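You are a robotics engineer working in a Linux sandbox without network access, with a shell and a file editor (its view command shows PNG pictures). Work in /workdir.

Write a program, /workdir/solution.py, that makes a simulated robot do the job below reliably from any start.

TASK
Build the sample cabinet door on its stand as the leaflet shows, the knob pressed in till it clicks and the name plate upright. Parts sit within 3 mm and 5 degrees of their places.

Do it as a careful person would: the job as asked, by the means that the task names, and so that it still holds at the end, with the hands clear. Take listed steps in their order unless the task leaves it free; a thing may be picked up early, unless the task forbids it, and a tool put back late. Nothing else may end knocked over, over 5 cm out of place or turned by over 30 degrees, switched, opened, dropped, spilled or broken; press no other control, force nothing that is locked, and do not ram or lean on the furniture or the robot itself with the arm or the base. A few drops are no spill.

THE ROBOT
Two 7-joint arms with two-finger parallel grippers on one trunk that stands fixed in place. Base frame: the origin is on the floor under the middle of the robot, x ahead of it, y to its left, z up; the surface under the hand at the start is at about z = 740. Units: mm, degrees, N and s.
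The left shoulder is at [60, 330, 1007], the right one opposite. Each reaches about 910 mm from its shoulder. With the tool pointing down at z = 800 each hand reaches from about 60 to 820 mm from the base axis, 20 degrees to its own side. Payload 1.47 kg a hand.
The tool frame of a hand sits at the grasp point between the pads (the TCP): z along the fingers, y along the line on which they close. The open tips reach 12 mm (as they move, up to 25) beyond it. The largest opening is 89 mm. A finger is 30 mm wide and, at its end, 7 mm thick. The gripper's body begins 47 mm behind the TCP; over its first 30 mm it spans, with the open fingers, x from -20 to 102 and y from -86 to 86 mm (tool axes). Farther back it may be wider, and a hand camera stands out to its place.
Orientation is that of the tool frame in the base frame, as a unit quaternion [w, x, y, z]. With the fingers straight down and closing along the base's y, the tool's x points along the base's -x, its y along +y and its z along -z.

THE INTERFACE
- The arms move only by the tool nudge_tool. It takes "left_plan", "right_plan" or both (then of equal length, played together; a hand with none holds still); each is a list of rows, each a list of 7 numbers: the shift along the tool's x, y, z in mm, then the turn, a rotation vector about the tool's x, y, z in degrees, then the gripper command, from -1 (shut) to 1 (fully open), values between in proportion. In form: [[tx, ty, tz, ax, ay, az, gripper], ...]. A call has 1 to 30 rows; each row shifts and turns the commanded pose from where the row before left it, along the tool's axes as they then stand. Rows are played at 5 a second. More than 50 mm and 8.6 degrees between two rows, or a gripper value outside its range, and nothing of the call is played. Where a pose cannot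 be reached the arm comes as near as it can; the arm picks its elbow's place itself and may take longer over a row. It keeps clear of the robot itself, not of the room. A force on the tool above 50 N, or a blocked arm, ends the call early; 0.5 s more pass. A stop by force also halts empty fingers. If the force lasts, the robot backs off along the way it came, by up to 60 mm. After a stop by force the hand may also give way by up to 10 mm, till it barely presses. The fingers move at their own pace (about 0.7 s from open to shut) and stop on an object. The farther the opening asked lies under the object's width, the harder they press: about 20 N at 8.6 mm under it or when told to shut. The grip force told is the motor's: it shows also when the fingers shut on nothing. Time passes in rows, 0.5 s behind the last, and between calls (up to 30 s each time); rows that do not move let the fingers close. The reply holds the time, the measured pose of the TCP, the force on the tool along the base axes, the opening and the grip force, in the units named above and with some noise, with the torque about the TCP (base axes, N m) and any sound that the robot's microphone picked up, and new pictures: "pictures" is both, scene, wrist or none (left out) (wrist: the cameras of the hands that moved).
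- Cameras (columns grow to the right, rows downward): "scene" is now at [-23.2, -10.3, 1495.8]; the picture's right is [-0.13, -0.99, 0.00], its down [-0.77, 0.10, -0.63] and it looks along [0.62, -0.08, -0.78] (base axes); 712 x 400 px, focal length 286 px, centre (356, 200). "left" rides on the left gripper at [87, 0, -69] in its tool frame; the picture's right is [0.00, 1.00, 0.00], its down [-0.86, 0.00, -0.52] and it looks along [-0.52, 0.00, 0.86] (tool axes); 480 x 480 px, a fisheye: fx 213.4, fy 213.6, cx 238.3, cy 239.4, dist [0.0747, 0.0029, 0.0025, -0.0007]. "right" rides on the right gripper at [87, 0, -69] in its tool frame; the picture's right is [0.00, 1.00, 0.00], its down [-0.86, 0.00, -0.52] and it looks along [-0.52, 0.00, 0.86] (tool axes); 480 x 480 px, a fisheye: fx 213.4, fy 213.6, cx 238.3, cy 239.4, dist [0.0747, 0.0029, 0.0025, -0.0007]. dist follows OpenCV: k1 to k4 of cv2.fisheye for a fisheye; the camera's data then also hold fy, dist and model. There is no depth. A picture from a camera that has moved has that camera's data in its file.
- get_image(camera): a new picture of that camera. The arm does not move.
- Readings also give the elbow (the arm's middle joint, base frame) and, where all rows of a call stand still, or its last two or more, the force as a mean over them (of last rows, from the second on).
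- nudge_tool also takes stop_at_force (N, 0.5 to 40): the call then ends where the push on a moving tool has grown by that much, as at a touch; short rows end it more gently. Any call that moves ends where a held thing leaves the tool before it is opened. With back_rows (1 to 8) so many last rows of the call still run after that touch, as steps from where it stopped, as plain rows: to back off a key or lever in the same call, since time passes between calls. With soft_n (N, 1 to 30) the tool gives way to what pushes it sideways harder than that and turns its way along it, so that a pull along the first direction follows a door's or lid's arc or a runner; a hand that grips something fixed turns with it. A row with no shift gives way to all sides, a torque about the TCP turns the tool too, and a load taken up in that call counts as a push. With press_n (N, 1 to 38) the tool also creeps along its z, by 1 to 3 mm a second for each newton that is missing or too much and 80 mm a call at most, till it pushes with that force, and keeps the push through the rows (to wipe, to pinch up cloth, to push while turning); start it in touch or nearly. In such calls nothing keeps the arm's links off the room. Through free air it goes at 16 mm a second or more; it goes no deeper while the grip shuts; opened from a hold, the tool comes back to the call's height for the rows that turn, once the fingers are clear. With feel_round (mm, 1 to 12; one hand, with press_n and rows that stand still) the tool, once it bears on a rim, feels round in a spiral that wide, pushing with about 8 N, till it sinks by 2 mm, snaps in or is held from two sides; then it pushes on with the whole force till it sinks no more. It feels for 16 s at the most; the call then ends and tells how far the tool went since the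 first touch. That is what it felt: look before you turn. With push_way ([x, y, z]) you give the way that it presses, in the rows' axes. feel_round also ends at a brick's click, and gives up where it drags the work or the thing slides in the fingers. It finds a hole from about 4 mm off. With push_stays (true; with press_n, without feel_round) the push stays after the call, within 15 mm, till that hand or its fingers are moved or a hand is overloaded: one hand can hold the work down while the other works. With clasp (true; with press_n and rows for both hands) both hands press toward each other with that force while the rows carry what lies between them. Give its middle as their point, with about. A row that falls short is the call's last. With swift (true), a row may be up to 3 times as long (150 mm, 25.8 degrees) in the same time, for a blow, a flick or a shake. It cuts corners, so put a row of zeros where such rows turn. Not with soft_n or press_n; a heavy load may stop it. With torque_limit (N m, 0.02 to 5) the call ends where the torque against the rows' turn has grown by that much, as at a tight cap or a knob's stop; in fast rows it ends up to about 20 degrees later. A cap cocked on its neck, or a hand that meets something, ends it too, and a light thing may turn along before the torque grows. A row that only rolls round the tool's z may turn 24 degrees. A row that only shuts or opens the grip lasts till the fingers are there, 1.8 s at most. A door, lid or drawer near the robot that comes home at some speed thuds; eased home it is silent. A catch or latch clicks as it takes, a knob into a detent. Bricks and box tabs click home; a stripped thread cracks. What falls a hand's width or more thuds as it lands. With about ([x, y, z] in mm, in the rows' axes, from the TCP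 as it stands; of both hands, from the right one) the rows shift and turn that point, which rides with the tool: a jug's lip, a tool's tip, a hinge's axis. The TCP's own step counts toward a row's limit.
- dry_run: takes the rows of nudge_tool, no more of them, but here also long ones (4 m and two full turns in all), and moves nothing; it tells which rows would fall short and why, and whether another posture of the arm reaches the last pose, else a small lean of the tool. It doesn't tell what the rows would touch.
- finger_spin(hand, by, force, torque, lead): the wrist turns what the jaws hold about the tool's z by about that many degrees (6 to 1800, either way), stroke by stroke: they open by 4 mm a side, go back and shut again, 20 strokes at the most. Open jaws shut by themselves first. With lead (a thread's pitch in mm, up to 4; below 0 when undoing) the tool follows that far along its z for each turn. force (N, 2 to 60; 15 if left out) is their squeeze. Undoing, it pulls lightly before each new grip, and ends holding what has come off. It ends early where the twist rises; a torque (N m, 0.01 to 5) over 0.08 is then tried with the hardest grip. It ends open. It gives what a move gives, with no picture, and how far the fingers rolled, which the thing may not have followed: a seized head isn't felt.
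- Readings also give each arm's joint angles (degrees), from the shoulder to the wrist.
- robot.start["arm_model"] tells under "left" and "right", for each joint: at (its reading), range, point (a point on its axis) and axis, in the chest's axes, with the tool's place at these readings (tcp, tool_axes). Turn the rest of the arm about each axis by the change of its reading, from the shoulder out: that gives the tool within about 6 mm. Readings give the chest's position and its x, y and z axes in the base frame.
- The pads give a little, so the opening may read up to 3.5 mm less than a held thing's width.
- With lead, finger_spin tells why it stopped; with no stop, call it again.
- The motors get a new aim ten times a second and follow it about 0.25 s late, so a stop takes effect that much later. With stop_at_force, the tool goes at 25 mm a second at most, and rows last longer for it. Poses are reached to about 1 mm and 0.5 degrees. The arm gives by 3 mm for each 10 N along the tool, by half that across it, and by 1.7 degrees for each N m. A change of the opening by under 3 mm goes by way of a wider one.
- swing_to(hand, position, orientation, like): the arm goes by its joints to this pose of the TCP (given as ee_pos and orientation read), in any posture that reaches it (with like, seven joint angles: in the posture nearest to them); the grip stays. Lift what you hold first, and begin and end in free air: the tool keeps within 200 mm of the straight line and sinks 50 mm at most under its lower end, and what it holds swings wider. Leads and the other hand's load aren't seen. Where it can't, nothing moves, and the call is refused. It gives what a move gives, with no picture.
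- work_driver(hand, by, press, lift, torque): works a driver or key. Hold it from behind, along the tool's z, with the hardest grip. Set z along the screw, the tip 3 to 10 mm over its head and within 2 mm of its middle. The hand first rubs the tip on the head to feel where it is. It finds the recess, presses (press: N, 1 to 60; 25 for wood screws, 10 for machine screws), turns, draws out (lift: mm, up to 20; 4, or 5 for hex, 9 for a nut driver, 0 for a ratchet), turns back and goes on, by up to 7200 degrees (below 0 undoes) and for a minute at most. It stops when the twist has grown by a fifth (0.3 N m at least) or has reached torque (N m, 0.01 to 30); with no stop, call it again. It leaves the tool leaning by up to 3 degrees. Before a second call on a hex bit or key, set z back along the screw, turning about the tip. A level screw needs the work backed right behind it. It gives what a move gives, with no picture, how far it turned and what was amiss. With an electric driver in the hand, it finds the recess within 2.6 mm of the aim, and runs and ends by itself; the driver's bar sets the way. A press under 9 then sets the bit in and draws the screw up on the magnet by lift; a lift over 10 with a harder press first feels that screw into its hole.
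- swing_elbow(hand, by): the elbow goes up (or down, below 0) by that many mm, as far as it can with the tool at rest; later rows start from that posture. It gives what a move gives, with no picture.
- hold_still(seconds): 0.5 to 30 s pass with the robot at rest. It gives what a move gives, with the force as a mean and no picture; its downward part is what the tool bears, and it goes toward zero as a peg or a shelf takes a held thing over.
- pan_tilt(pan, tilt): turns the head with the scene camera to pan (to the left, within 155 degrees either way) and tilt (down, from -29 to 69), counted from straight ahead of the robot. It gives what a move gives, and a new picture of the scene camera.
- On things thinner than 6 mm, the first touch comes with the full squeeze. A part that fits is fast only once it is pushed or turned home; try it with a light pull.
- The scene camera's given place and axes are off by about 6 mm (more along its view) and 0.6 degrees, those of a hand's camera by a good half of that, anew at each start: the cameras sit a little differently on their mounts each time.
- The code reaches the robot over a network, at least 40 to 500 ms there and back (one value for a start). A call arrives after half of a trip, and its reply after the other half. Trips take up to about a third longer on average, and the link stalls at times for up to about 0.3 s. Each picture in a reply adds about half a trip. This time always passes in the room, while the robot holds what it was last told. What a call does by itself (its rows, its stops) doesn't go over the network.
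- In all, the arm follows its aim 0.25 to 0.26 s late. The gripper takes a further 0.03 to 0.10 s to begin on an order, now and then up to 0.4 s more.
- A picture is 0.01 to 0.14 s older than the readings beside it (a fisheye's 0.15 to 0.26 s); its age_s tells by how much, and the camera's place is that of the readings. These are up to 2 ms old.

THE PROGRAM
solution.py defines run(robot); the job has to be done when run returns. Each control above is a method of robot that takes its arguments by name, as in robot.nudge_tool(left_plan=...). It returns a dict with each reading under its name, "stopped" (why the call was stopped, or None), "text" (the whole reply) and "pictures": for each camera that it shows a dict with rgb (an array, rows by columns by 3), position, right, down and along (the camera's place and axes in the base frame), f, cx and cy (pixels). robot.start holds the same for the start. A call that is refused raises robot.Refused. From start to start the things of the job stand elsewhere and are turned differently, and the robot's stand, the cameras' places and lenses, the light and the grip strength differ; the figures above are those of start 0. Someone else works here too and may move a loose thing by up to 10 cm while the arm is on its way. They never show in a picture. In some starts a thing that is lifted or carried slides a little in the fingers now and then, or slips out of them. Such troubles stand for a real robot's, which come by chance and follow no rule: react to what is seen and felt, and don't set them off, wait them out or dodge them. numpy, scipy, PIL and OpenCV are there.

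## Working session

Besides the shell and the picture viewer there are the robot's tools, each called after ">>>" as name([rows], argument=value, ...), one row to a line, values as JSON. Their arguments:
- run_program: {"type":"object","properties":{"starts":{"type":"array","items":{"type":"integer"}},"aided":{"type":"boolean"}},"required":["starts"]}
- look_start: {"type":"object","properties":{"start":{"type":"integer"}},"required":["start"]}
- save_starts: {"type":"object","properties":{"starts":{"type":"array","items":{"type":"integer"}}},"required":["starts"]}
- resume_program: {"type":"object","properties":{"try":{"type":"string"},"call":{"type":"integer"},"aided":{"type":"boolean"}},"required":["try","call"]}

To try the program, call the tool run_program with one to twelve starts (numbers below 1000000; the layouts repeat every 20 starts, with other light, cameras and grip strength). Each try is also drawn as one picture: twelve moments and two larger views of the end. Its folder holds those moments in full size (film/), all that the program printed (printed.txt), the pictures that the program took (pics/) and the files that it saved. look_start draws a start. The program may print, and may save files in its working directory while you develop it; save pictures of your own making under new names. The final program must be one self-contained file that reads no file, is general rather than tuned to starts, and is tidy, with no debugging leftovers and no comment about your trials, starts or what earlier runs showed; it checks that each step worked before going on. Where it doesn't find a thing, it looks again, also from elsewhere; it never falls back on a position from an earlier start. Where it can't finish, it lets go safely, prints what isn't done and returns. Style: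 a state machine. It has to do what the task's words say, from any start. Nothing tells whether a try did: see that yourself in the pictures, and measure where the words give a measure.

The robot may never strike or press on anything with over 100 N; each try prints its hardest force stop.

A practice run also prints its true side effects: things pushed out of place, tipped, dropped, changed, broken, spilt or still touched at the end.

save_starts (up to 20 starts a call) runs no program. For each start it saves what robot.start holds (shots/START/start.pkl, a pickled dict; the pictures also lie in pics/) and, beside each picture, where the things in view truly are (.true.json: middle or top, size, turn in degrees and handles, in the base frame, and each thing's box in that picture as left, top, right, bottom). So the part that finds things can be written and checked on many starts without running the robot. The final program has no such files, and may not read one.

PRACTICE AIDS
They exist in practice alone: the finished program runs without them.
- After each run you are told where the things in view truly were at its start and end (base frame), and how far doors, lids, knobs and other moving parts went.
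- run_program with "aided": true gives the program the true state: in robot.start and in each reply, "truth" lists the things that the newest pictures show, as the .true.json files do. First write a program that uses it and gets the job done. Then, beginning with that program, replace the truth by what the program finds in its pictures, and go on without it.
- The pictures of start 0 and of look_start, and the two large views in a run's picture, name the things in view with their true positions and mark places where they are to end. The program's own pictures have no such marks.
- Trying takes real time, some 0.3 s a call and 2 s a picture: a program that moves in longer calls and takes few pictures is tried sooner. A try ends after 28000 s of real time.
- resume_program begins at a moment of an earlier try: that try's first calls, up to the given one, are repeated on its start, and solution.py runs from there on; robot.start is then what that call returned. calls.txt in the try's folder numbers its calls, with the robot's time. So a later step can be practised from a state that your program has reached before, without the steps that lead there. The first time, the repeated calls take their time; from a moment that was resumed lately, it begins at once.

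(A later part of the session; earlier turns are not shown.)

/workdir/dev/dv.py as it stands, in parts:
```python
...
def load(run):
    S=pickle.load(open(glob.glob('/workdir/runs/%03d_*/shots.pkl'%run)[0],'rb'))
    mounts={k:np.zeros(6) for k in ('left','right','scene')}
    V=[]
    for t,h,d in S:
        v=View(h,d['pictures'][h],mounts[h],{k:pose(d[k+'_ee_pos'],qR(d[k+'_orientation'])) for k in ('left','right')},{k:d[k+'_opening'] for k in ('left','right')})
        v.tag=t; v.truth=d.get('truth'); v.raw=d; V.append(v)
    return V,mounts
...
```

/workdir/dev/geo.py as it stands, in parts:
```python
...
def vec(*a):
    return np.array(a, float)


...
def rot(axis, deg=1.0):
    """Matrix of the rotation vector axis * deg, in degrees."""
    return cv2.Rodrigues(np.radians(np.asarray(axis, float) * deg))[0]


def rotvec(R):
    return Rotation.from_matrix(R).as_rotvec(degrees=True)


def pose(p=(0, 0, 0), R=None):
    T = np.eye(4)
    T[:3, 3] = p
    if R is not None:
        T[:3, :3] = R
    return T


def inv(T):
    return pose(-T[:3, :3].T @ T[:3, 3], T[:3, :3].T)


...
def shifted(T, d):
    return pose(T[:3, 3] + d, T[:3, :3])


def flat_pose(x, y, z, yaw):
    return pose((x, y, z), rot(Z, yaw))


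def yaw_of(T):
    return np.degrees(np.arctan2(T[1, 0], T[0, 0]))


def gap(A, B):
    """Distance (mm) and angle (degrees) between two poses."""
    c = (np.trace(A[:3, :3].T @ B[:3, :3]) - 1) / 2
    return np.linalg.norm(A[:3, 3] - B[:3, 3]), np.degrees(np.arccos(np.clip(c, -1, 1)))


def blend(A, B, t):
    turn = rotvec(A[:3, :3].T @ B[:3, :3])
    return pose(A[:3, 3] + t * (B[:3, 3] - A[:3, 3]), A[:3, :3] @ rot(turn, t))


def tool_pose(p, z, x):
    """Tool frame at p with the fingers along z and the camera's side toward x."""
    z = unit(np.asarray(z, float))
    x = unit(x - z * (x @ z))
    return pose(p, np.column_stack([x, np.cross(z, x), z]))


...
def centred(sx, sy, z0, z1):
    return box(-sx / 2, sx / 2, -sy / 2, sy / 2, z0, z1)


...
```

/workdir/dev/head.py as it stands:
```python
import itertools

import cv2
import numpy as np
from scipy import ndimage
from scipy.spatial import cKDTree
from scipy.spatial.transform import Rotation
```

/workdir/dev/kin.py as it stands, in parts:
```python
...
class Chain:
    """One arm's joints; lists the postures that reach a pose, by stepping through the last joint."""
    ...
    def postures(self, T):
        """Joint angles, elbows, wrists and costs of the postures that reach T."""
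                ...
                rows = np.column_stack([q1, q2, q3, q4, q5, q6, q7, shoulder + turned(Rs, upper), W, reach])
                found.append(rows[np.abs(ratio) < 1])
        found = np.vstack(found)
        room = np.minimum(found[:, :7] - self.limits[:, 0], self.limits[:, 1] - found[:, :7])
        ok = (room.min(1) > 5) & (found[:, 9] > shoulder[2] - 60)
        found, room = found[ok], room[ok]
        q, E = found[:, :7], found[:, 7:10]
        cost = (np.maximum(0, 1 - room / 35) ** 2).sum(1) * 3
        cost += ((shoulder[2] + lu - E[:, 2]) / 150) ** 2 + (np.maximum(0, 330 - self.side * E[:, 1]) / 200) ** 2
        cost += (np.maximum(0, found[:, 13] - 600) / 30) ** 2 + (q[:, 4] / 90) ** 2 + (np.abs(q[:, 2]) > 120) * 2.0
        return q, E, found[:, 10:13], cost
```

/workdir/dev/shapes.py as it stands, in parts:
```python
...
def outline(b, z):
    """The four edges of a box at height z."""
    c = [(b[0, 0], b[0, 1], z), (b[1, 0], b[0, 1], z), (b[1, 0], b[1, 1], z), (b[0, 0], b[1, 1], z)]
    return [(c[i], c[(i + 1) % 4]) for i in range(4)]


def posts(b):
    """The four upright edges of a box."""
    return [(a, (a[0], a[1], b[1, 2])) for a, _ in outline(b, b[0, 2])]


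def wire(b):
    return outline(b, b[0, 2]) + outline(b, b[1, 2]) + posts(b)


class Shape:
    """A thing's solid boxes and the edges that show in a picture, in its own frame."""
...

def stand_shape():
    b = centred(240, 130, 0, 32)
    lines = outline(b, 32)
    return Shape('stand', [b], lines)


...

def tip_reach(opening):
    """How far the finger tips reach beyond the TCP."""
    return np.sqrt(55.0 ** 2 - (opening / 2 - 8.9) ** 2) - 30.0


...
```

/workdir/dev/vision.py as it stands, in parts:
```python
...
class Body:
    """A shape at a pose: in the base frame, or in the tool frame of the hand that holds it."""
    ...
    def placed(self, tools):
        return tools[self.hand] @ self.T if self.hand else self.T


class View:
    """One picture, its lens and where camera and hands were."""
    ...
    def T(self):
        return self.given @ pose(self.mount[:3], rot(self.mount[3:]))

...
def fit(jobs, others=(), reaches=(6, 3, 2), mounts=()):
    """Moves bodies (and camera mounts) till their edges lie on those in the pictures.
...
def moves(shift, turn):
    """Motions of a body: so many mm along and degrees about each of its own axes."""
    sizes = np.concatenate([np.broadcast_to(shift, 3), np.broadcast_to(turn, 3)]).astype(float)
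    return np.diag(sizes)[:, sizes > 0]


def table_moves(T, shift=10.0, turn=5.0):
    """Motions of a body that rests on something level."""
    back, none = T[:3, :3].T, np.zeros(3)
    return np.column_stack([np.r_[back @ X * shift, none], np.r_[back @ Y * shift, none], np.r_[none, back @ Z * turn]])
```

```bash
cd /workdir && python3 - <<'E'
s=open('dev/kin.py').read()
s=s.replace("""        cost += ((shoulder[2] + lu - E[:, 2]) / 150) ** 2 + (np.maximum(0, 330 - self.side * E[:, 1]) / 200) ** 2
""","""        cost += ((shoulder[2] + lu - E[:, 2]) / 150) ** 2 + (np.maximum(0, 400 - self.side * E[:, 1]) / 150) ** 2
        cost += np.minimum((np.maximum(0, q[:, 1] + 25) / 25) ** 2, 2.0)
""")
open('dev/kin.py','w').write(s)
s=open('dev/shapes.py').read()
a=s.index('def stand_shape'); b=s.index('def tip_reach')
s=s[:a]+'''def moved(b, d):
    return b + vec(*d)


def stand_shape():
    b = centred(240, 130, 0, 32)
    lines = outline(b, 32) + outline(moved(centred(70.4, 4.4, 0, 0), (0, -42, 0)), 32)
    for x in (-76, 76):
        lines += outline(moved(centred(38, 19, 0, 0), (x, 10, 0)), 32)
    return Shape('stand', [b], lines)


def stile_shape(name, side):
    """side: -1 if the groove is at -x, which is the drilled stile."""
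    b = centred(38, 19, 0, 212)
    lines = wire(b) + [((19 * side, y, 0), (19 * side, y, 212)) for y in (-3.2, 3.2)]
    return Shape(name, [b], lines)


STAND = stand_shape()
PLAIN, DRILLED = stile_shape('plain stile', 1), stile_shape('drilled stile', -1)
RAIL = Shape('rail', [centred(114, 19, 0, 38), centred(130, 6, 0, 29)], wire(centred(114, 19, 0, 38)))
PANEL = Shape('panel', [centred(130, 6, 0, 132)], wire(centred(130, 6, 0, 132)))
CROWN = Shape('crown', [centred(217, 45, 16, 23), centred(200, 28, 0, 16)], outline(centred(217, 45, 0, 23), 23))
PLATE = Shape('plate', [centred(70, 4, 0, 50)], wire(centred(70, 4, 0, 50)))
KNOB = Shape('knob', [centred(26, 26, 28, 37), centred(7, 7, 0, 28)], wire(centred(26, 26, 28, 37)) + posts(centred(6.4, 6.4, 0, 10)), 1.5)


'''+s[b:]
open('dev/shapes.py','w').write(s)
E
cat > dev/rig0.py <<'E'
import pickle
np.set_printoptions(precision=2,suppress=True,linewidth=200)
HANDS=('left','right')
DOWN=np.diag([-1.,1,-1])
def down(p,yaw=0,pitch=0): return pose(p,rot(Z,yaw)@rot(Y,-pitch)@DOWN)
class Rig:
    def __init__(s,robot,model=None):
        s.robot=robot; s.now=robot.start; s.order={h:s.now[h+'_opening']/44.5-1 if s.now[h+'_gripper_force']<5 else -1 for h in HANDS}
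        for h in HANDS: s.order[h]=float(np.clip(s.order[h],-1,1))
        chest=pose(s.now['chest position'],np.array(s.now['chest axes']).T)
        s.chains={h:Chain((model or robot.start['arm_model'])[h],chest) for h in HANDS}
        s.mounts={k:np.zeros(6) for k in ('left','right','scene')}; s.shots=[]
    def call(s,m,**kw):
        s.now=getattr(s.robot,m)(**kw)
        ex={k:v for k,v in s.now.items() if not k.startswith(('left_','right_','chest','head')) and k not in('text','time','truth','pictures') and v}
        if ex: print('   !',m,ex)
        return s.now
    def tool(s,h):
        q=s.now[h+'_orientation']; return pose(s.now[h+'_ee_pos'],Rotation.from_quat([*q[1:],q[0]]).as_matrix())
    def rows(s,h,A,B,step=45,turn=8):
        d,a=gap(A,B); n=max(1,int(np.ceil(max(d/step,a/turn)))); out=[]; P=A
        for i in range(n):
            Q=blend(A,B,(i+1)/n); D=inv(P)@Q; P=Q
            out.append([float(x) for x in (*D[:3,3],*rotvec(D[:3,:3]),s.order[h])])
        return out
    def line(s,h,T,step=45,turn=8,**kw):
        rows=s.rows(h,s.tool(h),T,step,turn)
        while rows:
            s.call('nudge_tool',**{h+'_plan':rows[:30]},**kw); rows=rows[30:]
            if s.now['stopped']: break
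        d,a=gap(s.tool(h),T)
        if d>4 or a>1.5: print('   short',h,round(d,1),round(a,1))
    def shift(s,h,d,step=45,**kw): s.line(h,shifted(s.tool(h),vec(*d)),step,**kw)
    def settle(s,h,T,tol=0.4,n=6):
        for i in range(n):
            e=s.tool(h)[:3,3]-T[:3,3]
            if np.hypot(e[0],e[1])<tol and abs(e[2])<1.5 and gap(s.tool(h),T)[1]<0.25: break
            s.line(h,T)
        print('   settle',i,s.tool(h)[:3,3]-T[:3,3],rotvec(s.tool(h)[:3,:3]@T[:3,:3].T))
    def swing(s,h,T):
        q,E,W,c=s.chains[h].postures(T)
        q=q[(c+np.abs(q-s.now[h+'_joint angles']).max(1)/200).argmin()]
        x,y,z,w=Rotation.from_matrix(T[:3,:3]).as_quat(); t=s.now['time']
        s.call('swing_to',hand=h,position=T[:3,3].tolist(),orientation=[w,x,y,z],like=q.tolist())
        print('   swing',h,np.round(gap(s.tool(h),T),1),q.round(),np.round(s.now[h+'_joint angles']),round(s.now['time']-t,1))
    def grip(s,h,w):
        s.order[h]=float(np.clip(w/44.5-1,-1,1)); s.call('nudge_tool',**{h+'_plan':[[0,0,0,0,0,0,s.order[h]]]})
        print('   grip',h,w,s.now[h+'_opening'],s.now[h+'_gripper_force'],s.now[h+'_contact_force'])
    def look(s,h,tag=''):
        s.call('hold_still',seconds=0.5); g=s.robot.get_image(camera=h); s.shots.append((tag,h,{**s.now,**g}))
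        v=View(h,g['pictures'][h],s.mounts[h],{k:s.tool(k) for k in HANDS},{k:s.now[k+'_opening'] for k in HANDS}); v.truth=g.get('truth')
        return v
    def feel(s,h,tag=''):
        s.call('hold_still',seconds=1); print('   feel',tag,s.tool(h)[:3,3],s.now[h+'_mean force'],s.now[h+'_ft_torque'],s.now[h+'_opening'])
    def push(s,h,way,force,feel=None,n=5,**kw):
        way=s.tool(h)[:3,:3].T@vec(*way); p=s.tool(h)[:3,3]; t=s.now['time']
        if feel: kw['feel_round']=feel
        s.call('nudge_tool',**{h+'_plan':[[0,0,0,0,0,0,s.order[h]]]*n},press_n=force,push_way=way.tolist(),**kw)
        print('   push',s.tool(h)[:3,3]-p,s.now[h+'_contact_force'],round(s.now['time']-t,1))
    def save(s): pickle.dump(s.shots,open('shots.pkl','wb'))
E
cat > dev/e4.py <<'E'
def run(robot):
    r=Rig(robot)
    try: body(r)
    finally: r.save()
def body(r):
    stand=Body(STAND,flat_pose(498,-82,740,-91))
    r.swing('left',down((330,330,1080),90))
    vs=[]
    for p,yaw,pit in (((480,-110,900),-20,0),((498,-150,880),-100,0),((500,-80,900),-190,0)):
        r.swing('right',down((p[0],p[1],1000),yaw,pit)); r.line('right',down(p,yaw,pit)); vs.append(r.look('right','cal')); r.shift('right',(0,0,100))
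    fit([(stand,vs,table_moves(stand.T))],reaches=(10,6,4,2,2),mounts=[r.mounts['right']])
    print('stand R',stand.T[:3,3],yaw_of(stand.T),stand.support,r.mounts['right'])
    r.swing('right',down((330,-400,1080),-90))
    vs=[]
    for p,yaw,pit in (((450,-70,900),20,0),((470,-80,880),100,0),((440,-80,900),190,0)):
        r.swing('left',down((p[0],p[1],1020),yaw,pit)); r.line('left',down(p,yaw,pit)); vs.append(r.look('left','cal')); r.shift('left',(0,0,120))
    fit([(stand,vs,table_moves(stand.T))],reaches=(10,6,4,2,2),mounts=[r.mounts['left']])
    print('stand L',stand.T[:3,3],yaw_of(stand.T),stand.support,r.mounts['left'])
    h='left'
    for shape,T0,x in ((PLAIN,flat_pose(577,125,748,-96),-76),(DRILLED,flat_pose(531,195,748,-96),76)):
        b=Body(shape,T0); G=tool_pose((0,0,205),-Z,X)
        r.swing(h,shifted(b.T@G,Z*70)); r.grip(h,60); v=r.look(h,'pre')
        fit([(b,[v],table_moves(b.T))],reaches=(6,3,2)); print(shape.name,b.T[:3,3],yaw_of(b.T),b.support)
        r.line(h,b.T@G,step=20); r.settle(h,b.T@G); r.grip(h,0); r.feel(h,'gripped')
        held=Body(shape,inv(r.tool(h))@b.T,h); r.shift(h,(0,0,45),step=8); r.feel(h,'lifted'); v=r.look(h,'held')
        H0=held.T.copy(); fit([(held,[v],moves((2,0.5,2),(1,2,0.3)))],reaches=(4,3,2)); D=inv(H0)@held.T; print('inhand',D[:3,3],rotvec(D[:3,:3]),held.support,np.sqrt(np.diag(held.spread)))
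        goal=stand.T@pose((x,10,32))
        if x>0: r.line(h,shifted(down((450,150,0),90),Z*r.tool(h)[2,3])); r.line(h,shifted(down((440,-100,0),90),Z*r.tool(h)[2,3]))
        r.line(h,shifted(goal,Z*20)@inv(held.T)); r.line(h,shifted(goal,Z*5)@inv(held.T)); v=r.look(h,'above')
        H0=held.T.copy(); S0=stand.T.copy(); fit([(held,[v],moves((2,0.5,2),(1,2,0.3))),(stand,[v],table_moves(stand.T,2,1))],reaches=(4,3,2)); D=inv(H0)@held.T; print('inhand',D[:3,3],rotvec(D[:3,:3]),held.support,'stand',stand.T[:3,3]-S0[:3,3])
        goal=stand.T@pose((x,10,32))
        r.settle(h,shifted(goal,Z*3)@inv(held.T))
        r.shift(h,(0,0,-30),step=1.5,stop_at_force=5); r.feel(h,'down'); print('foot',(inv(goal)@held.placed({h:r.tool(h)}))[:3,3]); r.look(h,'down')
        if (inv(goal)@held.placed({h:r.tool(h)}))[2,3]>-15:
            r.push(h,-Z,12,feel=3); print('foot',(inv(goal)@held.placed({h:r.tool(h)}))[:3,3]); r.look(h,'felt')
        r.push(h,-Z,15,n=10); print('foot',(inv(goal)@held.placed({h:r.tool(h)}))[:3,3])
        r.grip(h,50); r.shift(h,(0,0,60)); r.look(h,'done')
E
cat > dev/mk.sh <<'E'
cd /workdir/dev; cat head.py geo.py shapes.py vision.py kin.py rig0.py $1 > ../solution.py
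E
sh dev/mk.sh e4.py
```

```text
(no output)
```

>>> run_program(starts=[2])

```text
start 2: the program ran to its end; ended at 143 s after 108 calls; force stops 0; side effects: none; picture: runs/007_start2/film.png
truly, at the start (base frame, mm): sample stand middle [498.0, -82.0, 756.0], turned -91.0 degrees; plain stile middle [578.0, 124.0, 854.0], turned -96.0 degrees; drilled stile middle [532.0, 195.0, 854.0], turned -96.0 degrees; door rail middle [362.0, -290.0, 759.0], turned -84.0 degrees; door rail middle [351.0, -45.0, 759.0], turned -75.0 degrees; door panel middle [524.0, -297.0, 814.0], turned -84.0 degrees; crown moulding middle [276.0, -142.0, 751.0], turned -92.0 degrees; name plate middle [450.0, -305.0, 773.0], turned -84.0 degrees; square knob middle [397.0, 183.0, 758.0], turned 136.0 degrees; stile holder middle [523.0, 163.0, 755.0], turned -96.0 degrees; slate strip middle [476.0, 287.0, 746.0], turned -87.0 degrees; amber strip middle [526.0, 287.0, 746.0], turned -94.0 degrees; pearl strip middle [576.0, 287.0, 746.0], turned -88.0 degrees; square stone tile middle [641.0, 287.0, 746.0], turned -96.0 degrees; black strip middle [491.0, 427.0, 746.0], turned -88.0 degrees; copper strip middle [551.0, 427.0, 746.0], turned -89.0 degrees
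truly, at the end (base frame, mm): sample stand middle [498.0, -82.0, 756.0], turned -91.0 degrees; plain stile middle [510.0, -6.0, 856.0], turned -91.0 degrees; drilled stile middle [506.0, -158.0, 856.0], turned -91.0 degrees; door rail middle [362.0, -290.0, 759.0], turned -84.0 degrees; door rail middle [351.0, -45.0, 759.0], turned -75.0 degrees; door panel middle [524.0, -297.0, 814.0], turned -84.0 degrees; crown moulding middle [276.0, -142.0, 751.0], turned -92.0 degrees; name plate middle [450.0, -305.0, 773.0], turned -84.0 degrees; panel holder middle [489.0, -300.0, 754.0], turned -84.0 degrees; leaflet middle [794.0, -131.0, 873.0], turned -95.0 degrees; wick cup middle [516.0, -436.0, 769.0], turned -90.0 degrees; basil pot middle [621.0, -436.0, 791.0], turned -90.0 degrees; wick cup middle [516.0, -518.0, 769.0], turned -90.0 degrees; stile holder middle [523.0, 163.0, 755.0], turned -96.0 degrees; wick cup middle [516.0, -600.0, 769.0], turned -90.0 degrees; chives pot middle [621.0, -518.0, 793.0], turned -10.0 degrees
n about the tool's z of": [140.0, -250.0]}
   settle 5 [-0.73 -0.63 -0.1 ] [ 0.08  0.08 -0.21]
   ! nudge_tool {"left joints allow a turn about the tool's z of": [140.0, -250.0]}
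   grip left 0 19.4 28.0 [0.0, -0.9, 0.0]
   feel gripped [530.1 194.9 953.3] [0.13, -0.32, -0.16] [-0.03, -0.03, 0.01] 19.4
   ! nudge_tool {"left joints allow a turn about the tool's z of": [140.0, -250.0]}
   feel lifted [530.9 196.3 997.2] [-0.04, -0.2, -0.81] [-0.01, -0.02, 0.01] 19.4
inhand [ 0.11 -0.66  0.35] [ 0.34 -0.04 -0.07] 0.9012286076259709 [0.47 0.23 0.45 0.07 0.17 0.29]
   ! nudge_tool {"left joints allow a turn about the tool's z of": [160.0, -230.0]}
   ! nudge_tool {"left joints allow a turn about the tool's z of": [120.0, -250.0]}
   ! nudge_tool {"left joints allow a turn about the tool's z of": [120.0, -240.0]}
   ! nudge_tool {"left joints allow a turn about the tool's z of": [120.0, -240.0]}
inhand [-0.23  0.07  0.72] [0.   0.16 0.  ] 0.9486730161503087 stand [-0.54 -0.47  0.  ]
   ! nudge_tool {"left joints allow a turn about the tool's z of": [120.0, -240.0]}
   ! nudge_tool {"left joints allow a turn about the tool's z of": [120.0, -240.0]}
   ! nudge_tool {"left joints allow a turn about the tool's z of": [120.0, -240.0]}
   ! nudge_tool {"left joints allow a turn about the tool's z of": [120.0, -240.0]}
   ! nudge_tool {"left joints allow a turn about the tool's z of": [120.0, -240.0]}
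   ! nudge_tool {"left joints allow a turn about the tool's z of": [120.0, -240.0]}
   settle 5 [ 0.57 -0.09  0.18] [-0.11  0.22  0.01]
   ! nudge_tool {'stopped': "stopped in row 20 (left hand): the force on the tool changed by as much as was asked; the commanded pose now lies on the row's line, as far along as the tool got", "left joints allow a turn about the tool's z of": [120.0, -240.0], 'stopped in row 20 (left hand)': "the force on the tool changed by as much as was asked; the commanded pose now lies on the row's line, as far along as the tool got"}
   short left 6.0 0.5
   feel down [ 506.4 -158.1  955.4] [0.41, 0.2, -0.07] [0.04, -0.04, -0.02] 19.0
foot [  1.39   0.33 -20.82]
   ! nudge_tool {"left joints allow a turn about the tool's z of": [120.0, -240.0]}
   push [ 0.2 -0.5 -0.1] [-0.9, 1.5, 13.9] 2.9
foot [  2.17   1.41 -20.92]
   ! nudge_tool {"left joints allow a turn about the tool's z of": [120.0, -240.0]}
   grip left 50 49.3 0.1 [-0.8, -0.1, 0.3]
   ! nudge_tool {"left joints allow a turn about the tool's z of": [120.0, -230.0]}
   short left 10.2 0.4
```

```bash
cd /workdir && cat runs/007*/printed.txt | cut -c1-400
```

```text
   swing left [0.4 0.2] [ 14. -41.  -9. 133.  -6.  88. -82.] [ 14. -42.  -9. 133.  -6.  88. -82.] 2.2
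   swing right [0.5 0.2] [ 122.  -21.  -85.  111.  -22.   73. -115.] [ 122.  -21.  -85.  111.  -22.   72. -115.] 2.1
   ! nudge_tool {"right joints allow a turn about the tool's z of": [300.0, -80.0]}
   ! nudge_tool {"right joints allow a turn about the tool's z of": [300.0, -80.0]}
   short right 4.7 0.2
   swing right [0.5 0.2] [117. -22. -84. 111. -23.  73. -40.] [116. -21. -85. 111. -22.  72. -41.] 2.3
   ! nudge_tool {"right joints allow a turn about the tool's z of": [230.0, -160.0]}
   ! nudge_tool {"right joints allow a turn about the tool's z of": [270.0, -160.0]}
   swing right [0.2 0.3] [140. -24. -99. 103. -25.  74.  58.] [140. -24. -98. 103. -25.  74.  57.] 2.7
   ! nudge_tool {"right joints allow a turn about the tool's z of": [120.0, -260.0]}
   ! nudge_tool {"right joints allow a turn about the tool's z of": [130.0, -260.0]}
stand R [498.78 -80.98 740.  ] -91.53925470869709 0.7844746422294253 [-0.79 -3.66  5.9  -0.11  0.46  0.32]
   swing right [0.5 0.2] [ 18. -43. -21. 131. -14.  89. -88.] [ 18. -43. -21. 132. -14.  89. -88.] 3.8
   swing left [0.7 0.2] [   0.   26.   58.   87.  -22.   79. -100.] [   1.   25.   57.   87.  -22.   79. -100.] 2.2
   ! nudge_tool {"left joints allow a turn about the tool's z of": [90.0, -290.0]}
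   ! nudge_tool {"left joints allow a turn about the tool's z of": [90.0, -290.0]}
   swing left [0.8 0.1] [  5.  30.  55.  80. -25.  82. -20.] [  5.  30.  55.  80. -25.  82. -20.] 2.4
   ! nudge_tool {"left joints allow a turn about the tool's z of": [170.0, -210.0]}
   ! nudge_tool {"left joints allow a turn about the tool's z of": [170.0, -210.0]}
   swing left [0.6 0.2] [-84. -29. 115.  87.  27.  81.  40.] [-82. -31. 112.  86.  29.  82.  39.] 2.7
   ! nudge_tool {"left joints allow a turn about the tool's z of": [230.0, -150.0]}
   ! nudge_tool {"left joints allow a turn about the tool's z of": [230.0, -150.0]}
stand L [497.2  -81.12 740.  ] -91.10330520048429 0.8970512551513441 [-1.44 -4.85  1.42  0.05 -0.02  0.01]
   swing left [0.9 0.2] [ 147.  -36. -104.   86.  -34.   85.  -52.] [ 147.  -37. -103.   86.  -36.   86.  -52.] 5.9
   ! nudge_tool {"left joints allow a turn about the tool's z of": [140.0, -240.0]}
   grip left 60 59.9 0.1 [0.7, -0.5, 0.3]
plain stile [576.92 124.56 748.  ] -95.48462683624687 0.8176170732715354
   ! nudge_tool {"left joints allow a turn about the tool's z of": [140.0, -240.0]}
   ! nudge_tool {"left joints allow a turn about the tool's z of": [140.0, -240.0]}
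   ! nudge_tool {"left joints allow a turn about the tool's z of": [140.0, -240.0]}
   ! nudge_tool {"left joints allow a turn about the tool's z of": [140.0, -240.0]}
   ! nudge_tool {"left joints allow a turn about the tool's z of": [140.0, -240.0]}
   ! nudge_tool {"left joints allow a turn about the tool's z of": [140.0, -240.0]}
   ! nudge_tool {"left joints allow a turn about the tool's z of": [140.0, -240.0]}
   settle 5 [ 0.18  1.34 -0.6 ] [-0.25 -0.07 -0.03]
   ! nudge_tool {"left joints allow a turn about the tool's z of": [140.0, -240.0]}
   grip left 0 19.3 27.5 [0.6, 0.1, 0.8]
   feel gripped [577.  125.8 952.6] [-0.08, -0.11, 0.03] [0.02, 0.0, -0.01] 19.3
   ! nudge_tool {"left joints allow a turn about the tool's z of": [140.0, -240.0]}
   feel lifted [576.3 125.2 996.8] [0.15, -0.27, -0.92] [-0.02, 0.01, 0.0] 19.3
inhand [-0.01  0.42  0.58] [ 0.36 -0.14  0.07] 0.8714654809391514 [0.46 0.19 0.36 0.06 0.16 0.29]
   ! nudge_tool {"left joints allow a turn about the tool's z of": [160.0, -210.0]}
   ! nudge_tool {"left joints allow a turn about the tool's z of": [160.0, -210.0]}
inhand [-0.25  0.29  0.38] [0.02 0.14 0.06] 0.9114047631849441 stand [0.5  0.05 0.  ]
   ! nudge_tool {"left joints allow a turn about the tool's z of": [160.0, -210.0]}
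   ! nudge_tool {"left joints allow a turn about the tool's z of": [160.0, -210.0]}
   ! nudge_tool {"left joints allow a turn about the tool's z of": [160.0, -210.0]}
   ! nudge_tool {"left joints allow a turn about the tool's z of": [160.0, -210.0]}
   ! nudge_tool {"left joints allow a turn about the tool's z of": [160.0, -210.0]}
   settle 5 [-0.06 -0.1   0.37] [-0.09  0.02  0.2 ]
   ! nudge_tool {'stopped': "stopped in row 5 (left hand): the force on the tool changed by as much as was asked; the commanded pose now lies on the row's line, as far along as the tool got", "left joints allow a turn about the tool's z of": [160.0, -210.0], 'stopped in row 5 (left hand)': "the force on the tool changed by as much as was asked; the commanded pose now lies on the row's line, as far
   short left 26.9 0.1
   feel down [509.1  -3.6 975.9] [0.16, -0.32, -0.18] [-0.07, 0.07, 0.03] 19.3
foot [-0.08 -1.04  0.27]
   ! nudge_tool {'stopped': 'stopped in row 5 (left hand): it sank and bears again, or is held from two sides; the commanded pose is now the measured one', "left joints allow a turn about the tool's z of": [160.0, -210.0], 'the left tool went since the first touch': [0.5, -4.0, -22.1], 'stopped in row 5 (left hand)': 'it sank and bears again, or is held from two sides; the commanded pose is now th
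   push [  0.3  -4.8 -21.9] [0.1, 0.7, -0.2] 8.0
foot [  1.51   1.9  -21.62]
   ! nudge_tool {"left joints allow a turn about the tool's z of": [160.0, -210.0]}
   push [ 0.8 -1.6 -0.3] [-1.5, 1.2, 14.6] 2.9
foot [  3.68   3.01 -21.92]
   ! nudge_tool {"left joints allow a turn about the tool's z of": [160.0, -210.0]}
   grip left 50 49.5 0.1 [-0.9, -0.2, 0.5]
   ! nudge_tool {"left joints allow a turn about the tool's z of": [160.0, -210.0]}
   short left 9.7 0.1
   swing left [0.3 0.3] [118. -23. -90. 104. -23.  77. -62.] [118. -23. -90. 104. -24.  77. -62.] 1.9
   ! nudge_tool {"left joints allow a turn about the tool's z of": [140.0, -250.0]}
   grip left 60 59.6 0.1 [0.2, 0.4, 0.2]
drilled stile [530.53 195.13 748.  ] -95.30010215264599 0.8583124912015924
   ! nudge_tool {"left joints allow a turn about the tool's z of": [140.0, -250.0]}
   ! nudge_tool {"left joints allow a turn about the tool's z of": [140.0, -250.0]}
   ! nudge_tool {"left joints allow a turn about the tool's z of": [140.0, -250.0]}
   ! nudge_tool {"left joints allow a turn about the tool's z of": [140.0, -250.0]}
   ! nudge_tool {"left joints allow a turn about the tool's z of": [140.0, -250.0]}
   ! nudge_tool {"left joints allow a turn about the tool's z of": [140.0, -250.0]}
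   ! nudge_tool {"left joints allow a turn about the tool's z of": [140.0, -250.0]}
   settle 5 [-0.73 -0.63 -0.1 ] [ 0.08  0.08 -0.21]
   ! nudge_tool {"left joints allow a turn about the tool's z of": [140.0, -250.0]}
   grip left 0 19.4 28.0 [0.0, -0.9, 0.0]
   feel gripped [530.1 194.9 953.3] [0.13, -0.32, -0.16] [-0.03, -0.03, 0.01] 19.4
   ! nudge_tool {"left joints allow a turn about the tool's z of": [140.0, -250.0]}
   feel lifted [530.9 196.3 997.2] [-0.04, -0.2, -0.81] [-0.01, -0.02, 0.01] 19.4
inhand [ 0.11 -0.66  0.35] [ 0.34 -0.04 -0.07] 0.9012286076259709 [0.47 0.23 0.45 0.07 0.17 0.29]
   ! nudge_tool {"left joints allow a turn about the tool's z of": [160.0, -230.0]}
   ! nudge_tool {"left joints allow a turn about the tool's z of": [120.0, -250.0]}
   ! nudge_tool {"left joints allow a turn about the tool's z of": [120.0, -240.0]}
   ! nudge_tool {"left joints allow a turn about the tool's z of": [120.0, -240.0]}
inhand [-0.23  0.07  0.72] [0.   0.16 0.  ] 0.9486730161503087 stand [-0.54 -0.47  0.  ]
   ! nudge_tool {"left joints allow a turn about the tool's z of": [120.0, -240.0]}
   ! nudge_tool {"left joints allow a turn about the tool's z of": [120.0, -240.0]}
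   ! nudge_tool {"left joints allow a turn about the tool's z of": [120.0, -240.0]}
   ! nudge_tool {"left joints allow a turn about the tool's z of": [120.0, -240.0]}
   ! nudge_tool {"left joints allow a turn about the tool's z of": [120.0, -240.0]}
   ! nudge_tool {"left joints allow a turn about the tool's z of": [120.0, -240.0]}
   settle 5 [ 0.57 -0.09  0.18] [-0.11  0.22  0.01]
   ! nudge_tool {'stopped': "stopped in row 20 (left hand): the force on the tool changed by as much as was asked; the commanded pose now lies on the row's line, as far along as the tool got", "left joints allow a turn about the tool's z of": [120.0, -240.0], 'stopped in row 20 (left hand)': "the force on the tool changed by as much as was asked; the commanded pose now lies on the row's line, as f
   short left 6.0 0.5
   feel down [ 506.4 -158.1  955.4] [0.41, 0.2, -0.07] [0.04, -0.04, -0.02] 19.0
foot [  1.39   0.33 -20.82]
   ! nudge_tool {"left joints allow a turn about the tool's z of": [120.0, -240.0]}
   push [ 0.2 -0.5 -0.1] [-0.9, 1.5, 13.9] 2.9
foot [  2.17   1.41 -20.92]
   ! nudge_tool {"left joints allow a turn about the tool's z of": [120.0, -240.0]}
   grip left 50 49.3 0.1 [-0.8, -0.1, 0.3]
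   ! nudge_tool {"left joints allow a turn about the tool's z of": [120.0, -230.0]}
   short left 10.2 0.4
```

```bash
cd /workdir
python3 - <<'E'
import pickle
d=pickle.load(open('shots/2/start.pkl','rb'))
s=open('dev/rig0.py').read()
s=s.replace("""and k not in('text','time','truth','pictures') and v}
        if ex: print('   !',m,ex)""","""and k not in('text','time','truth','pictures') and v and 'allow' not in k and not k.startswith('stopped in')}
        if ex: print('   !',m,{k:(v.split(';')[0][-70:] if isinstance(v,str) else v) for k,v in ex.items()})""")
s=s.replace("print('   swing',h,np.round(gap(s.tool(h),T),1),q.round(),np.round(s.now[h+'_joint angles']),round(s.now['time']-t,1))","pass")
s+="MODEL2=%r\n"%d['arm_model']
s+='''
def run(robot):
    r=Rig(robot,MODEL2)
    r.mounts['right'][:]=[-0.4,-3.8,5.7,-0.15,0.43,0.1]; r.mounts['left'][:]=[-1.44,-4.85,1.42,0.05,-0.02,0.01]
    try: body(r)
    finally: r.save()
def pick(r,h,b,G,w,up=45):
    r.swing(h,shifted(b.T@G,Z*max(70,1060-(b.T@G)[2,3]))); r.grip(h,w); r.line(h,shifted(b.T@G,Z*60)); v=r.look(h,'pre')
    fit([(b,[v],table_moves(b.T))],reaches=(6,3,2)); print(b.shape.name,b.T[:3,3],round(yaw_of(b.T),1),round(b.support,2))
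    r.line(h,b.T@G,step=20); r.settle(h,b.T@G,0.6,3); r.grip(h,0)
    held=Body(b.shape,inv(r.tool(h))@b.T,h); r.shift(h,(0,0,up),step=8); r.feel(h,'lifted'); inhand(r,held)
    return held
def inhand(r,held,more=(),others=()):
    v=r.look(held.hand,'held'); H0=held.T.copy(); back_=held.T[:3,:3].T; Mv=np.kron(np.eye(2),back_)@moves((2,0.5,2),(1,2,0.5))
    fit([(held,[v],Mv)]+[(b,[v],table_moves(b.T,1.5,0.5)) for b in more],others,reaches=(4,3,2)); D=inv(H0)@held.T; print('   inhand',D[:3,3],rotvec(D[:3,:3]),round(held.support,2),[ (b.T[:3,3],round(b.support,2)) for b in more])
def rel(r,held,goal):
    D=inv(goal)@held.placed({held.hand:r.tool(held.hand)}); print('   rel',D[:3,3],rotvec(D[:3,:3]))
'''
open('dev/rig0.py','w').write(s)
E
cat > dev/e5.py <<'E'
def body(r):
    r.line('left',down((450,-100,1030),90)); r.swing('left',down((330,330,1080),90))
    stand=Body(STAND,flat_pose(498.6,-81,740,-91.3)); h='right'
    st=[Body(PLAIN,stand.T@pose((-76,10,10))),Body(DRILLED,stand.T@pose((76,10,10)))]
    held=pick(r,h,Body(RAIL,flat_pose(362,-290,740,-84)),tool_pose((0,0,47),-Z,-X),45)
    goal=stand.T@pose((0,10,222))
    r.shift(h,(0,0,200))
    r.line(h,shifted(goal,Z*15)@inv(held.T)); inhand(r,held,st+[stand]); print([(inv(stand.T)@b.T)[:3,3] for b in st])
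    r.settle(h,shifted(goal,Z*3)@inv(held.T)); r.shift(h,(0,0,-30),step=1.5,stop_at_force=5); rel(r,held,goal); r.feel(h); r.look(h,'down')
    if (inv(goal)@held.placed({h:r.tool(h)}))[2,3]>-15:
        r.push(h,-Z,6,feel=3); rel(r,held,goal)
    r.shift(h,(0,0,-100),step=3,stop_at_force=5); rel(r,held,goal); r.feel(h); r.look(h,'down')
    r.shift(h,(0,0,3)); r.grip(h,40); r.look(h,'released'); r.shift(h,(0,0,90)); r.look(h,'up')
E
sh dev/mk.sh e5.py
```

```text
(no output)
```

>>> resume_program(try="007_start2", call=107)

```text
start 2: the program ran to its end; ended at 200 s after 40 calls; force stops 0; side effects: none; picture: runs/008_start2/film.png
truly, at the start (base frame, mm): sample stand middle [498.0, -82.0, 756.0], turned -91.0 degrees; plain stile middle [578.0, 124.0, 854.0], turned -96.0 degrees; drilled stile middle [532.0, 195.0, 854.0], turned -96.0 degrees; door rail middle [362.0, -290.0, 759.0], turned -84.0 degrees; door rail middle [351.0, -45.0, 759.0], turned -75.0 degrees; door panel middle [524.0, -297.0, 814.0], turned -84.0 degrees; crown moulding middle [276.0, -142.0, 751.0], turned -92.0 degrees; name plate middle [450.0, -305.0, 773.0], turned -84.0 degrees; square knob middle [397.0, 183.0, 758.0], turned 136.0 degrees; stile holder middle [523.0, 163.0, 755.0], turned -96.0 degrees; slate strip middle [476.0, 287.0, 746.0], turned -87.0 degrees; amber strip middle [526.0, 287.0, 746.0], turned -94.0 degrees; pearl strip middle [576.0, 287.0, 746.0], turned -88.0 degrees; square stone tile middle [641.0, 287.0, 746.0], turned -96.0 degrees; black strip middle [491.0, 427.0, 746.0], turned -88.0 degrees; copper strip middle [551.0, 427.0, 746.0], turned -89.0 degrees
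truly, at the end (base frame, mm): sample stand middle [498.0, -82.0, 756.0], turned -91.0 degrees; plain stile middle [542.0, -96.0, 781.0], turned -176.0 degrees; drilled stile middle [506.0, -158.0, 856.0], turned -91.0 degrees; door rail middle [504.0, -80.0, 791.0], turned -88.0 degrees; door rail middle [351.0, -45.0, 759.0], turned -75.0 degrees; door panel middle [524.0, -297.0, 814.0], turned -84.0 degrees; crown moulding middle [276.0, -142.0, 751.0], turned -92.0 degrees; name plate middle [450.0, -305.0, 773.0], turned -84.0 degrees; square knob middle [397.0, 183.0, 758.0], turned 136.0 degrees; panel holder middle [489.0, -300.0, 754.0], turned -84.0 degrees; leaflet middle [794.0, -131.0, 873.0], turned -95.0 degrees; stile holder middle [523.0, 163.0, 755.0], turned -96.0 degrees; slate strip middle [476.0, 287.0, 746.0], turned -87.0 degrees; black strip middle [491.0, 427.0, 746.0], turned -88.0 degrees; amber strip middle [526.0, 287.0, 746.0], turned -94.0 degrees; copper strip middle [551.0, 427.0, 746.0], turned -89.0 degrees
   grip right 45 45.1 0.1 [0.1, 0.6, -0.2]
rail [ 362.99 -290.26  740.  ] -83.8 0.84
   settle 1 [-0.39 -0.34  0.1 ] [ 0.09 -0.08  0.12]
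   grip right 0 19.4 27.4 [0.0, -0.5, 0.8]
   feel lifted [ 364.2 -291.6  832.1] [0.05, 0.03, -0.55] [0.01, 0.01, 0.02] 19.4
   inhand [0.14 0.19 0.56] [-0.97 -0.26  0.25] 0.68 []
   short right 6.6 0.0
   inhand [ 0.18  0.19 -0.75] [ 0.12 -0.22  0.06] 0.79 [(array([510.19,  -5.17, 750.  ]), np.float64(0.0)), (array([ 506.87, -157.21,  750.  ]), 0.0), (array([498.47, -80.75, 740.  ]), np.float64(0.72))]
[array([-75.83,   9.93,  10.  ]), array([76.24, 10.21, 10.  ])]
   settle 5 [ 0.6   0.16 -0.77] [-0.29  0.38 -0.13]
   rel [ -0.32   0.08 -26.28] [-0.37 -0.3  -0.13]
   feel  [507.6 -80.9 983.1] [-0.13, 0.01, -0.49] [0.04, 0.01, 0.02] 18.8
   rel [  -0.95    1.47 -125.18] [-0.37 -0.3  -0.13]
   feel  [509.  -80.5 883.7] [-0.3, 0.18, -0.44] [0.0, 0.02, -0.02] 18.8
   grip right 40 40.4 0.0 [0.8, -0.8, 0.8]
   short right 6.1 0.3
```

```bash
cd /workdir && tail -3 runs/007*/calls.txt; head -5 runs/008*/calls.txt; python3 -c "
from PIL import Image
im=Image.open('runs/008_start2/film.png').crop((0,0,1280,600)); im.save('pics/a.png')"
```

```text
106 141.5 s nudge_tool
107 142.7 s hold_still
108 142.8 s get_image
1 2.2 s swing_to
2 4.3 s swing_to
3 5.6 s nudge_tool
4 6.7 s hold_still
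5 6.8 s get_image
```

View /workdir/pics/a.png

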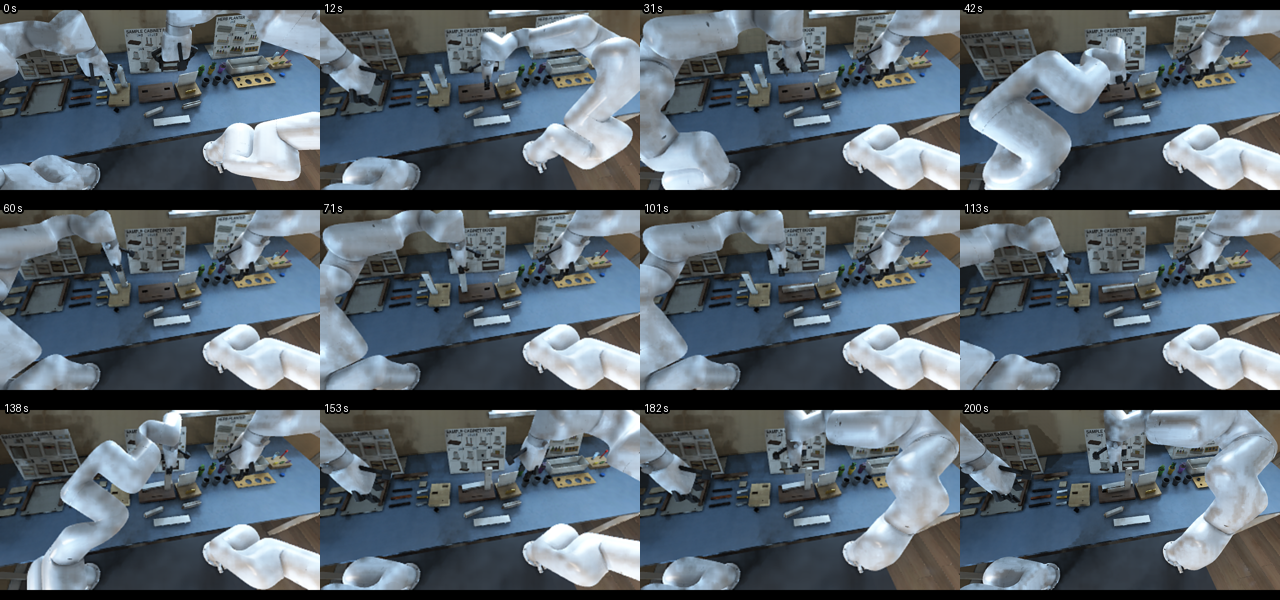

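```bash
cd /workdir && cat >> dev/rig0.py <<'E'
def depth(r,held,goal): return -(inv(goal)@held.placed({held.hand:r.tool(held.hand)}))[2,3]
def enter(r,held,goal,need,force=8):
    h=held.hand
    r.settle(h,shifted(goal,Z*3)@inv(held.T),0.5,4); r.shift(h,(0,0,-need-9),step=1.5,stop_at_force=4); rel(r,held,goal)
    if depth(r,held,goal)<need-4:
        r.push(h,-Z,force,feel=3); rel(r,held,goal)
def calib(r,stand):
    r.swing('left',down((330,330,1080),90))
    for h,L in (('right',(((430,-180,900),-20,10),((560,-120,880),-100,0),((500,-80,900),-190,-10))),('left',(((430,-130,900),20,10),((470,-40,880),100,0),((420,-80,900),170,-10)))):
        vs=[]
        for p,yaw,pit in L:
            r.swing(h,down((p[0],p[1],1020),yaw,pit)); r.line(h,down(p,yaw,pit)); vs.append(r.look(h,'cal')); r.line(h,down((p[0],p[1],1020),yaw,pit))
        stand[h]=b=Body(STAND,stand['T'].copy())
        fit([(b,vs,table_moves(b.T))],reaches=(10,6,4,2,2),mounts=[r.mounts[h]])
        print('stand',h,b.T[:3,3],round(yaw_of(b.T),2),round(b.support,2),r.mounts[h])
        if h=='right': r.swing('right',down((330,-400,1080),-90))
def stiles(r,stand):
    h='left'
    for shape,T0,x in ((PLAIN,flat_pose(577,125,748,-96),-76),(DRILLED,flat_pose(531,195,748,-96),76)):
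        held=pick(r,h,Body(shape,T0),tool_pose((0,0,210),-Z,X),60)
        goal=stand.T@pose((x,10,32))
        if x>0: r.line(h,shifted(down((450,150,0),90),Z*r.tool(h)[2,3])); r.line(h,shifted(down((440,-100,0),90),Z*r.tool(h)[2,3]))
        r.line(h,shifted(goal,Z*20)@inv(held.T)); r.line(h,shifted(goal,Z*5)@inv(held.T)); inhand(r,held,[stand])
        goal=stand.T@pose((x,10,32)); enter(r,held,goal,22); r.push(h,-Z,15,n=5); rel(r,held,goal)
        r.grip(h,50); r.shift(h,(0,0,40))
    r.line('left',down((450,-100,1030),90)); r.swing('left',down((330,330,1080),90))
E
cat > dev/e5.py <<'E'
def body(r):
    S={'T':flat_pose(498,-82,740,-91)}; calib(r,S); stiles(r,S['left'])
    stand=S['right']; h='right'
    st=[Body(PLAIN,stand.T@pose((-76,10,10))),Body(DRILLED,stand.T@pose((76,10,10)))]
    held=pick(r,h,Body(RAIL,flat_pose(362,-290,740,-84)),tool_pose((0,0,47),-Z,-X),45)
    goal=stand.T@pose((0,10,222))
    r.shift(h,(0,0,200))
    r.line(h,shifted(goal,Z*15)@inv(held.T)); inhand(r,held,st+[stand]); print([(inv(stand.T)@b.T)[:3,3] for b in st])
    enter(r,held,goal,22,6)
    r.shift(h,(0,0,-100),step=3,stop_at_force=5); rel(r,held,goal); r.feel(h); r.look(h,'down')
    r.shift(h,(0,0,3)); r.grip(h,40); r.look(h,'released'); r.shift(h,(0,0,90)); r.look(h,'up')
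    held=pick(r,h,Body(PANEL,flat_pose(524,-297,748,-84)),tool_pose((0,0,132),-Z,-X),35)
    r.line(h,down((450,-280,1110),-88))
    r.line(h,shifted(goal,Z*8)@inv(held.T)); inhand(r,held,st+[stand])
    enter(r,held,goal,22,6)
    r.shift(h,(0,0,-150),step=3,stop_at_force=6); rel(r,held,goal); r.feel(h); r.look(h,'down')
    r.grip(h,30); r.shift(h,(0,0,90)); r.look(h,'up')
    held=pick(r,h,Body(RAIL,flat_pose(351,-45,778,-75)@pose(R=rot(X,180))),tool_pose((0,0,-5),Z,-X),45)
    r.shift(h,(0,0,200)); held.shape=Shape('r',[centred(114,19,0,38)],wire(centred(114,19,0,38))); held.T=held.T@pose((0,0,38),rot(X,180))
    r.line(h,shifted(goal,Z*15)@inv(held.T)); inhand(r,held,st+[stand])
    enter(r,held,goal,20,6)
    r.shift(h,(0,0,-30),step=1.5,stop_at_force=6); rel(r,held,goal); r.push(h,-Z,15); rel(r,held,goal)
    r.grip(h,40); r.shift(h,(0,0,90)); r.look(h,'up')
    held=pick(r,h,Body(CROWN,flat_pose(276,-142,740,-92)),tool_pose((0,0,32),-Z,-X),70)
    r.shift(h,(0,0,200)); 
    r.swing(h,tool_pose((330,-60,1000),vec(0,1,0),vec(0,0,1)))
    r.swing('left',tool_pose((330,120,1020),vec(0,-1,-0.5),vec(0,0,-1))); r.look('left','under')
    r.line('left',tool_pose((330,60,1080),vec(0,-1,-0.5),vec(0,0,-1))); r.look('left','under')
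    r.line('left',tool_pose((330,160,1080),vec(0,-1,-0.5),vec(0,0,-1)))
    r.swing('left',down((330,330,1080),90)); r.swing(h,down((350,-100,1080),-90))
    r.line(h,shifted(goal,Z*15)@inv(held.T)); inhand(r,held,st+[stand])
    enter(r,held,goal,10,8); r.push(h,-Z,15); rel(r,held,goal)
    r.grip(h,70); r.shift(h,(0,0,90)); r.look(h,'up'); r.swing(h,down((330,-400,1080),-90))
E
sh dev/mk.sh e5.py
```

```text
(no output)
```

>>> run_program(starts=[2])

```text
start 2: the program ran to its end; ended at 310 s after 212 calls; force stops 0; side effects: none; picture: runs/009_start2/film.png
truly, at the start (base frame, mm): sample stand middle [498.0, -82.0, 756.0], turned -91.0 degrees; plain stile middle [578.0, 124.0, 854.0], turned -96.0 degrees; drilled stile middle [532.0, 195.0, 854.0], turned -96.0 degrees; door rail middle [362.0, -290.0, 759.0], turned -84.0 degrees; door rail middle [351.0, -45.0, 759.0], turned -75.0 degrees; door panel middle [524.0, -297.0, 814.0], turned -84.0 degrees; crown moulding middle [276.0, -142.0, 751.0], turned -92.0 degrees; name plate middle [450.0, -305.0, 773.0], turned -84.0 degrees; square knob middle [397.0, 183.0, 758.0], turned 136.0 degrees; stile holder middle [523.0, 163.0, 755.0], turned -96.0 degrees; slate strip middle [476.0, 287.0, 746.0], turned -87.0 degrees; amber strip middle [526.0, 287.0, 746.0], turned -94.0 degrees; pearl strip middle [576.0, 287.0, 746.0], turned -88.0 degrees; square stone tile middle [641.0, 287.0, 746.0], turned -96.0 degrees; black strip middle [491.0, 427.0, 746.0], turned -88.0 degrees; copper strip middle [551.0, 427.0, 746.0], turned -89.0 degrees
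truly, at the end (base frame, mm): sample stand middle [498.0, -82.0, 756.0], turned -91.0 degrees; plain stile middle [508.0, -3.0, 857.0], turned -91.0 degrees; drilled stile middle [570.0, -50.0, 781.0], turned 141.0 degrees; door rail middle [507.0, -83.0, 809.0], turned -91.0 degrees; door rail middle [503.0, -77.0, 961.0], turned -91.0 degrees; door panel middle [505.0, -79.0, 885.0], turned -91.0 degrees; crown moulding middle [503.0, -79.0, 983.0], turned -91.0 degrees; name plate middle [450.0, -305.0, 773.0], turned -84.0 degrees; square knob middle [397.0, 183.0, 758.0], turned 136.0 degrees; wick cup middle [516.0, -436.0, 769.0], turned -90.0 degrees; slate strip middle [476.0, 287.0, 746.0], turned -87.0 degrees; panel holder middle [489.0, -300.0, 754.0], turned -84.0 degrees; wick cup middle [516.0, -518.0, 769.0], turned -90.0 degrees; black strip middle [491.0, 427.0, 746.0], turned -88.0 degrees; amber strip middle [526.0, 287.0, 746.0], turned -94.0 degrees; basil pot middle [621.0, -436.0, 791.0], turned -90.0 degrees
 750.  ]), np.float64(0.89)), (array([ 506.21, -157.11,  750.  ]), np.float64(0.54)), (array([498.18, -80.33, 740.  ]), np.float64(0.73))]
   settle 3 [ 0.18  0.12 -0.45] [ 0.14 -0.03  0.17]
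   rel [  0.18   2.56 -27.75] [0.03 0.14 0.17]
   ! nudge_tool {'stopped': '10 (right hand): the force on the tool changed by as much as was asked'}
   short right 36.8 0.3
   rel [  -0.42    2.33 -140.94] [ 0.11  0.06 -0.16]
   feel  [510.2 -80.9 952.5] [-1.38, 0.19, 0.3] [0.02, 0.26, 0.14] 6.0
   grip right 30 30.1 0.1 [0.1, 1.4, 0.1]
   grip right 45 45.0 0.1 [0.4, 0.2, -0.2]
rail [351.86 -44.73 778.  ] -75.1 0.87
   settle 2 [-0.16  0.13  0.2 ] [-0.09  0.07  0.01]
   grip right 0 18.8 27.9 [-0.4, 0.4, 1.0]
   feel lifted [352.  -43.8 827.5] [0.07, -0.16, -0.31] [-0.02, -0.01, 0.01] 18.8
   inhand [ 0.01 -0.82 -0.1 ] [-0.16  0.33  0.29] 0.9 []
   inhand [ 0.02 -0.15  0.55] [-0.56 -0.05  0.02] 0.78 [(array([510.94,  -5.13, 750.  ]), np.float64(0.83)), (array([ 506.21, -157.11,  750.  ]), 0.0), (array([498.38, -80.43, 740.  ]), np.float64(0.73))]
   settle 3 [0.25 0.37 0.36] [-0.3  -0.17 -0.29]
   ! nudge_tool {'stopped': '19 (right hand): the force on the tool changed by as much as was asked'}
   short right 7.9 0.2
   rel [  1.72   2.12 -18.13] [ 0.18 -0.45 -0.29]
   ! nudge_tool {'stopped': ' 4 (right hand): the force on the tool changed by as much as was asked'}
   short right 29.7 0.1
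   rel [  1.19   1.57 -18.43] [ 0.26 -0.53 -0.29]
   push [ 2.9  0.8 -0.6] [0.0, -0.4, 14.3] 1.6
   rel [  0.02   4.5  -19.03] [ 0.34 -0.13 -0.45]
   grip right 40 40.0 0.0 [-0.1, -0.7, 0.0]
   short right 8.0 0.6
   grip right 70 69.9 0.0 [0.2, -0.4, 0.3]
crown [ 277.45 -141.16  740.  ] -92.4 0.94
   settle 1 [ 0.35 -0.24  0.2 ] [ 0.    0.16 -0.07]
   grip right 0 44.9 27.4 [-0.3, -0.3, -0.2]
   feel lifted [ 277.2 -141.2  815. ] [-0.09, -0.2, -0.84] [0.01, -0.03, 0.01] 44.9
   inhand [ 0.4   1.2  -0.85] [-0.66  0.03 -0.09] 0.93 []
   short right 5.0 0.0
   inhand [-0.17 -0.18  0.16] [ 0.17 -0.2   0.01] 0.85 [(array([510.94,  -5.13, 750.  ]), 0.0), (array([ 506.21, -157.11,  750.  ]), 0.0), (array([498.38, -80.43, 740.  ]), 0.0)]
   short right 5.2 0.5
   short right 5.0 0.6
   short right 4.8 0.5
   settle 3 [ 0.55 -0.2  -0.38] [ 0.16 -0.16 -0.01]
   short right 8.5 0.8
   rel [  3.36  -2.95 -23.59] [-0.49 -0.17  0.32]
   push [ 0.1 -0.7 -5.6] [0.8, -0.6, 13.6] 1.6
   rel [  4.3   -2.87 -29.2 ] [-0.56 -0.58  0.24]
   grip right 70 70.1 0.1 [-0.6, 0.9, 0.5]
   short right 13.3 0.4
```

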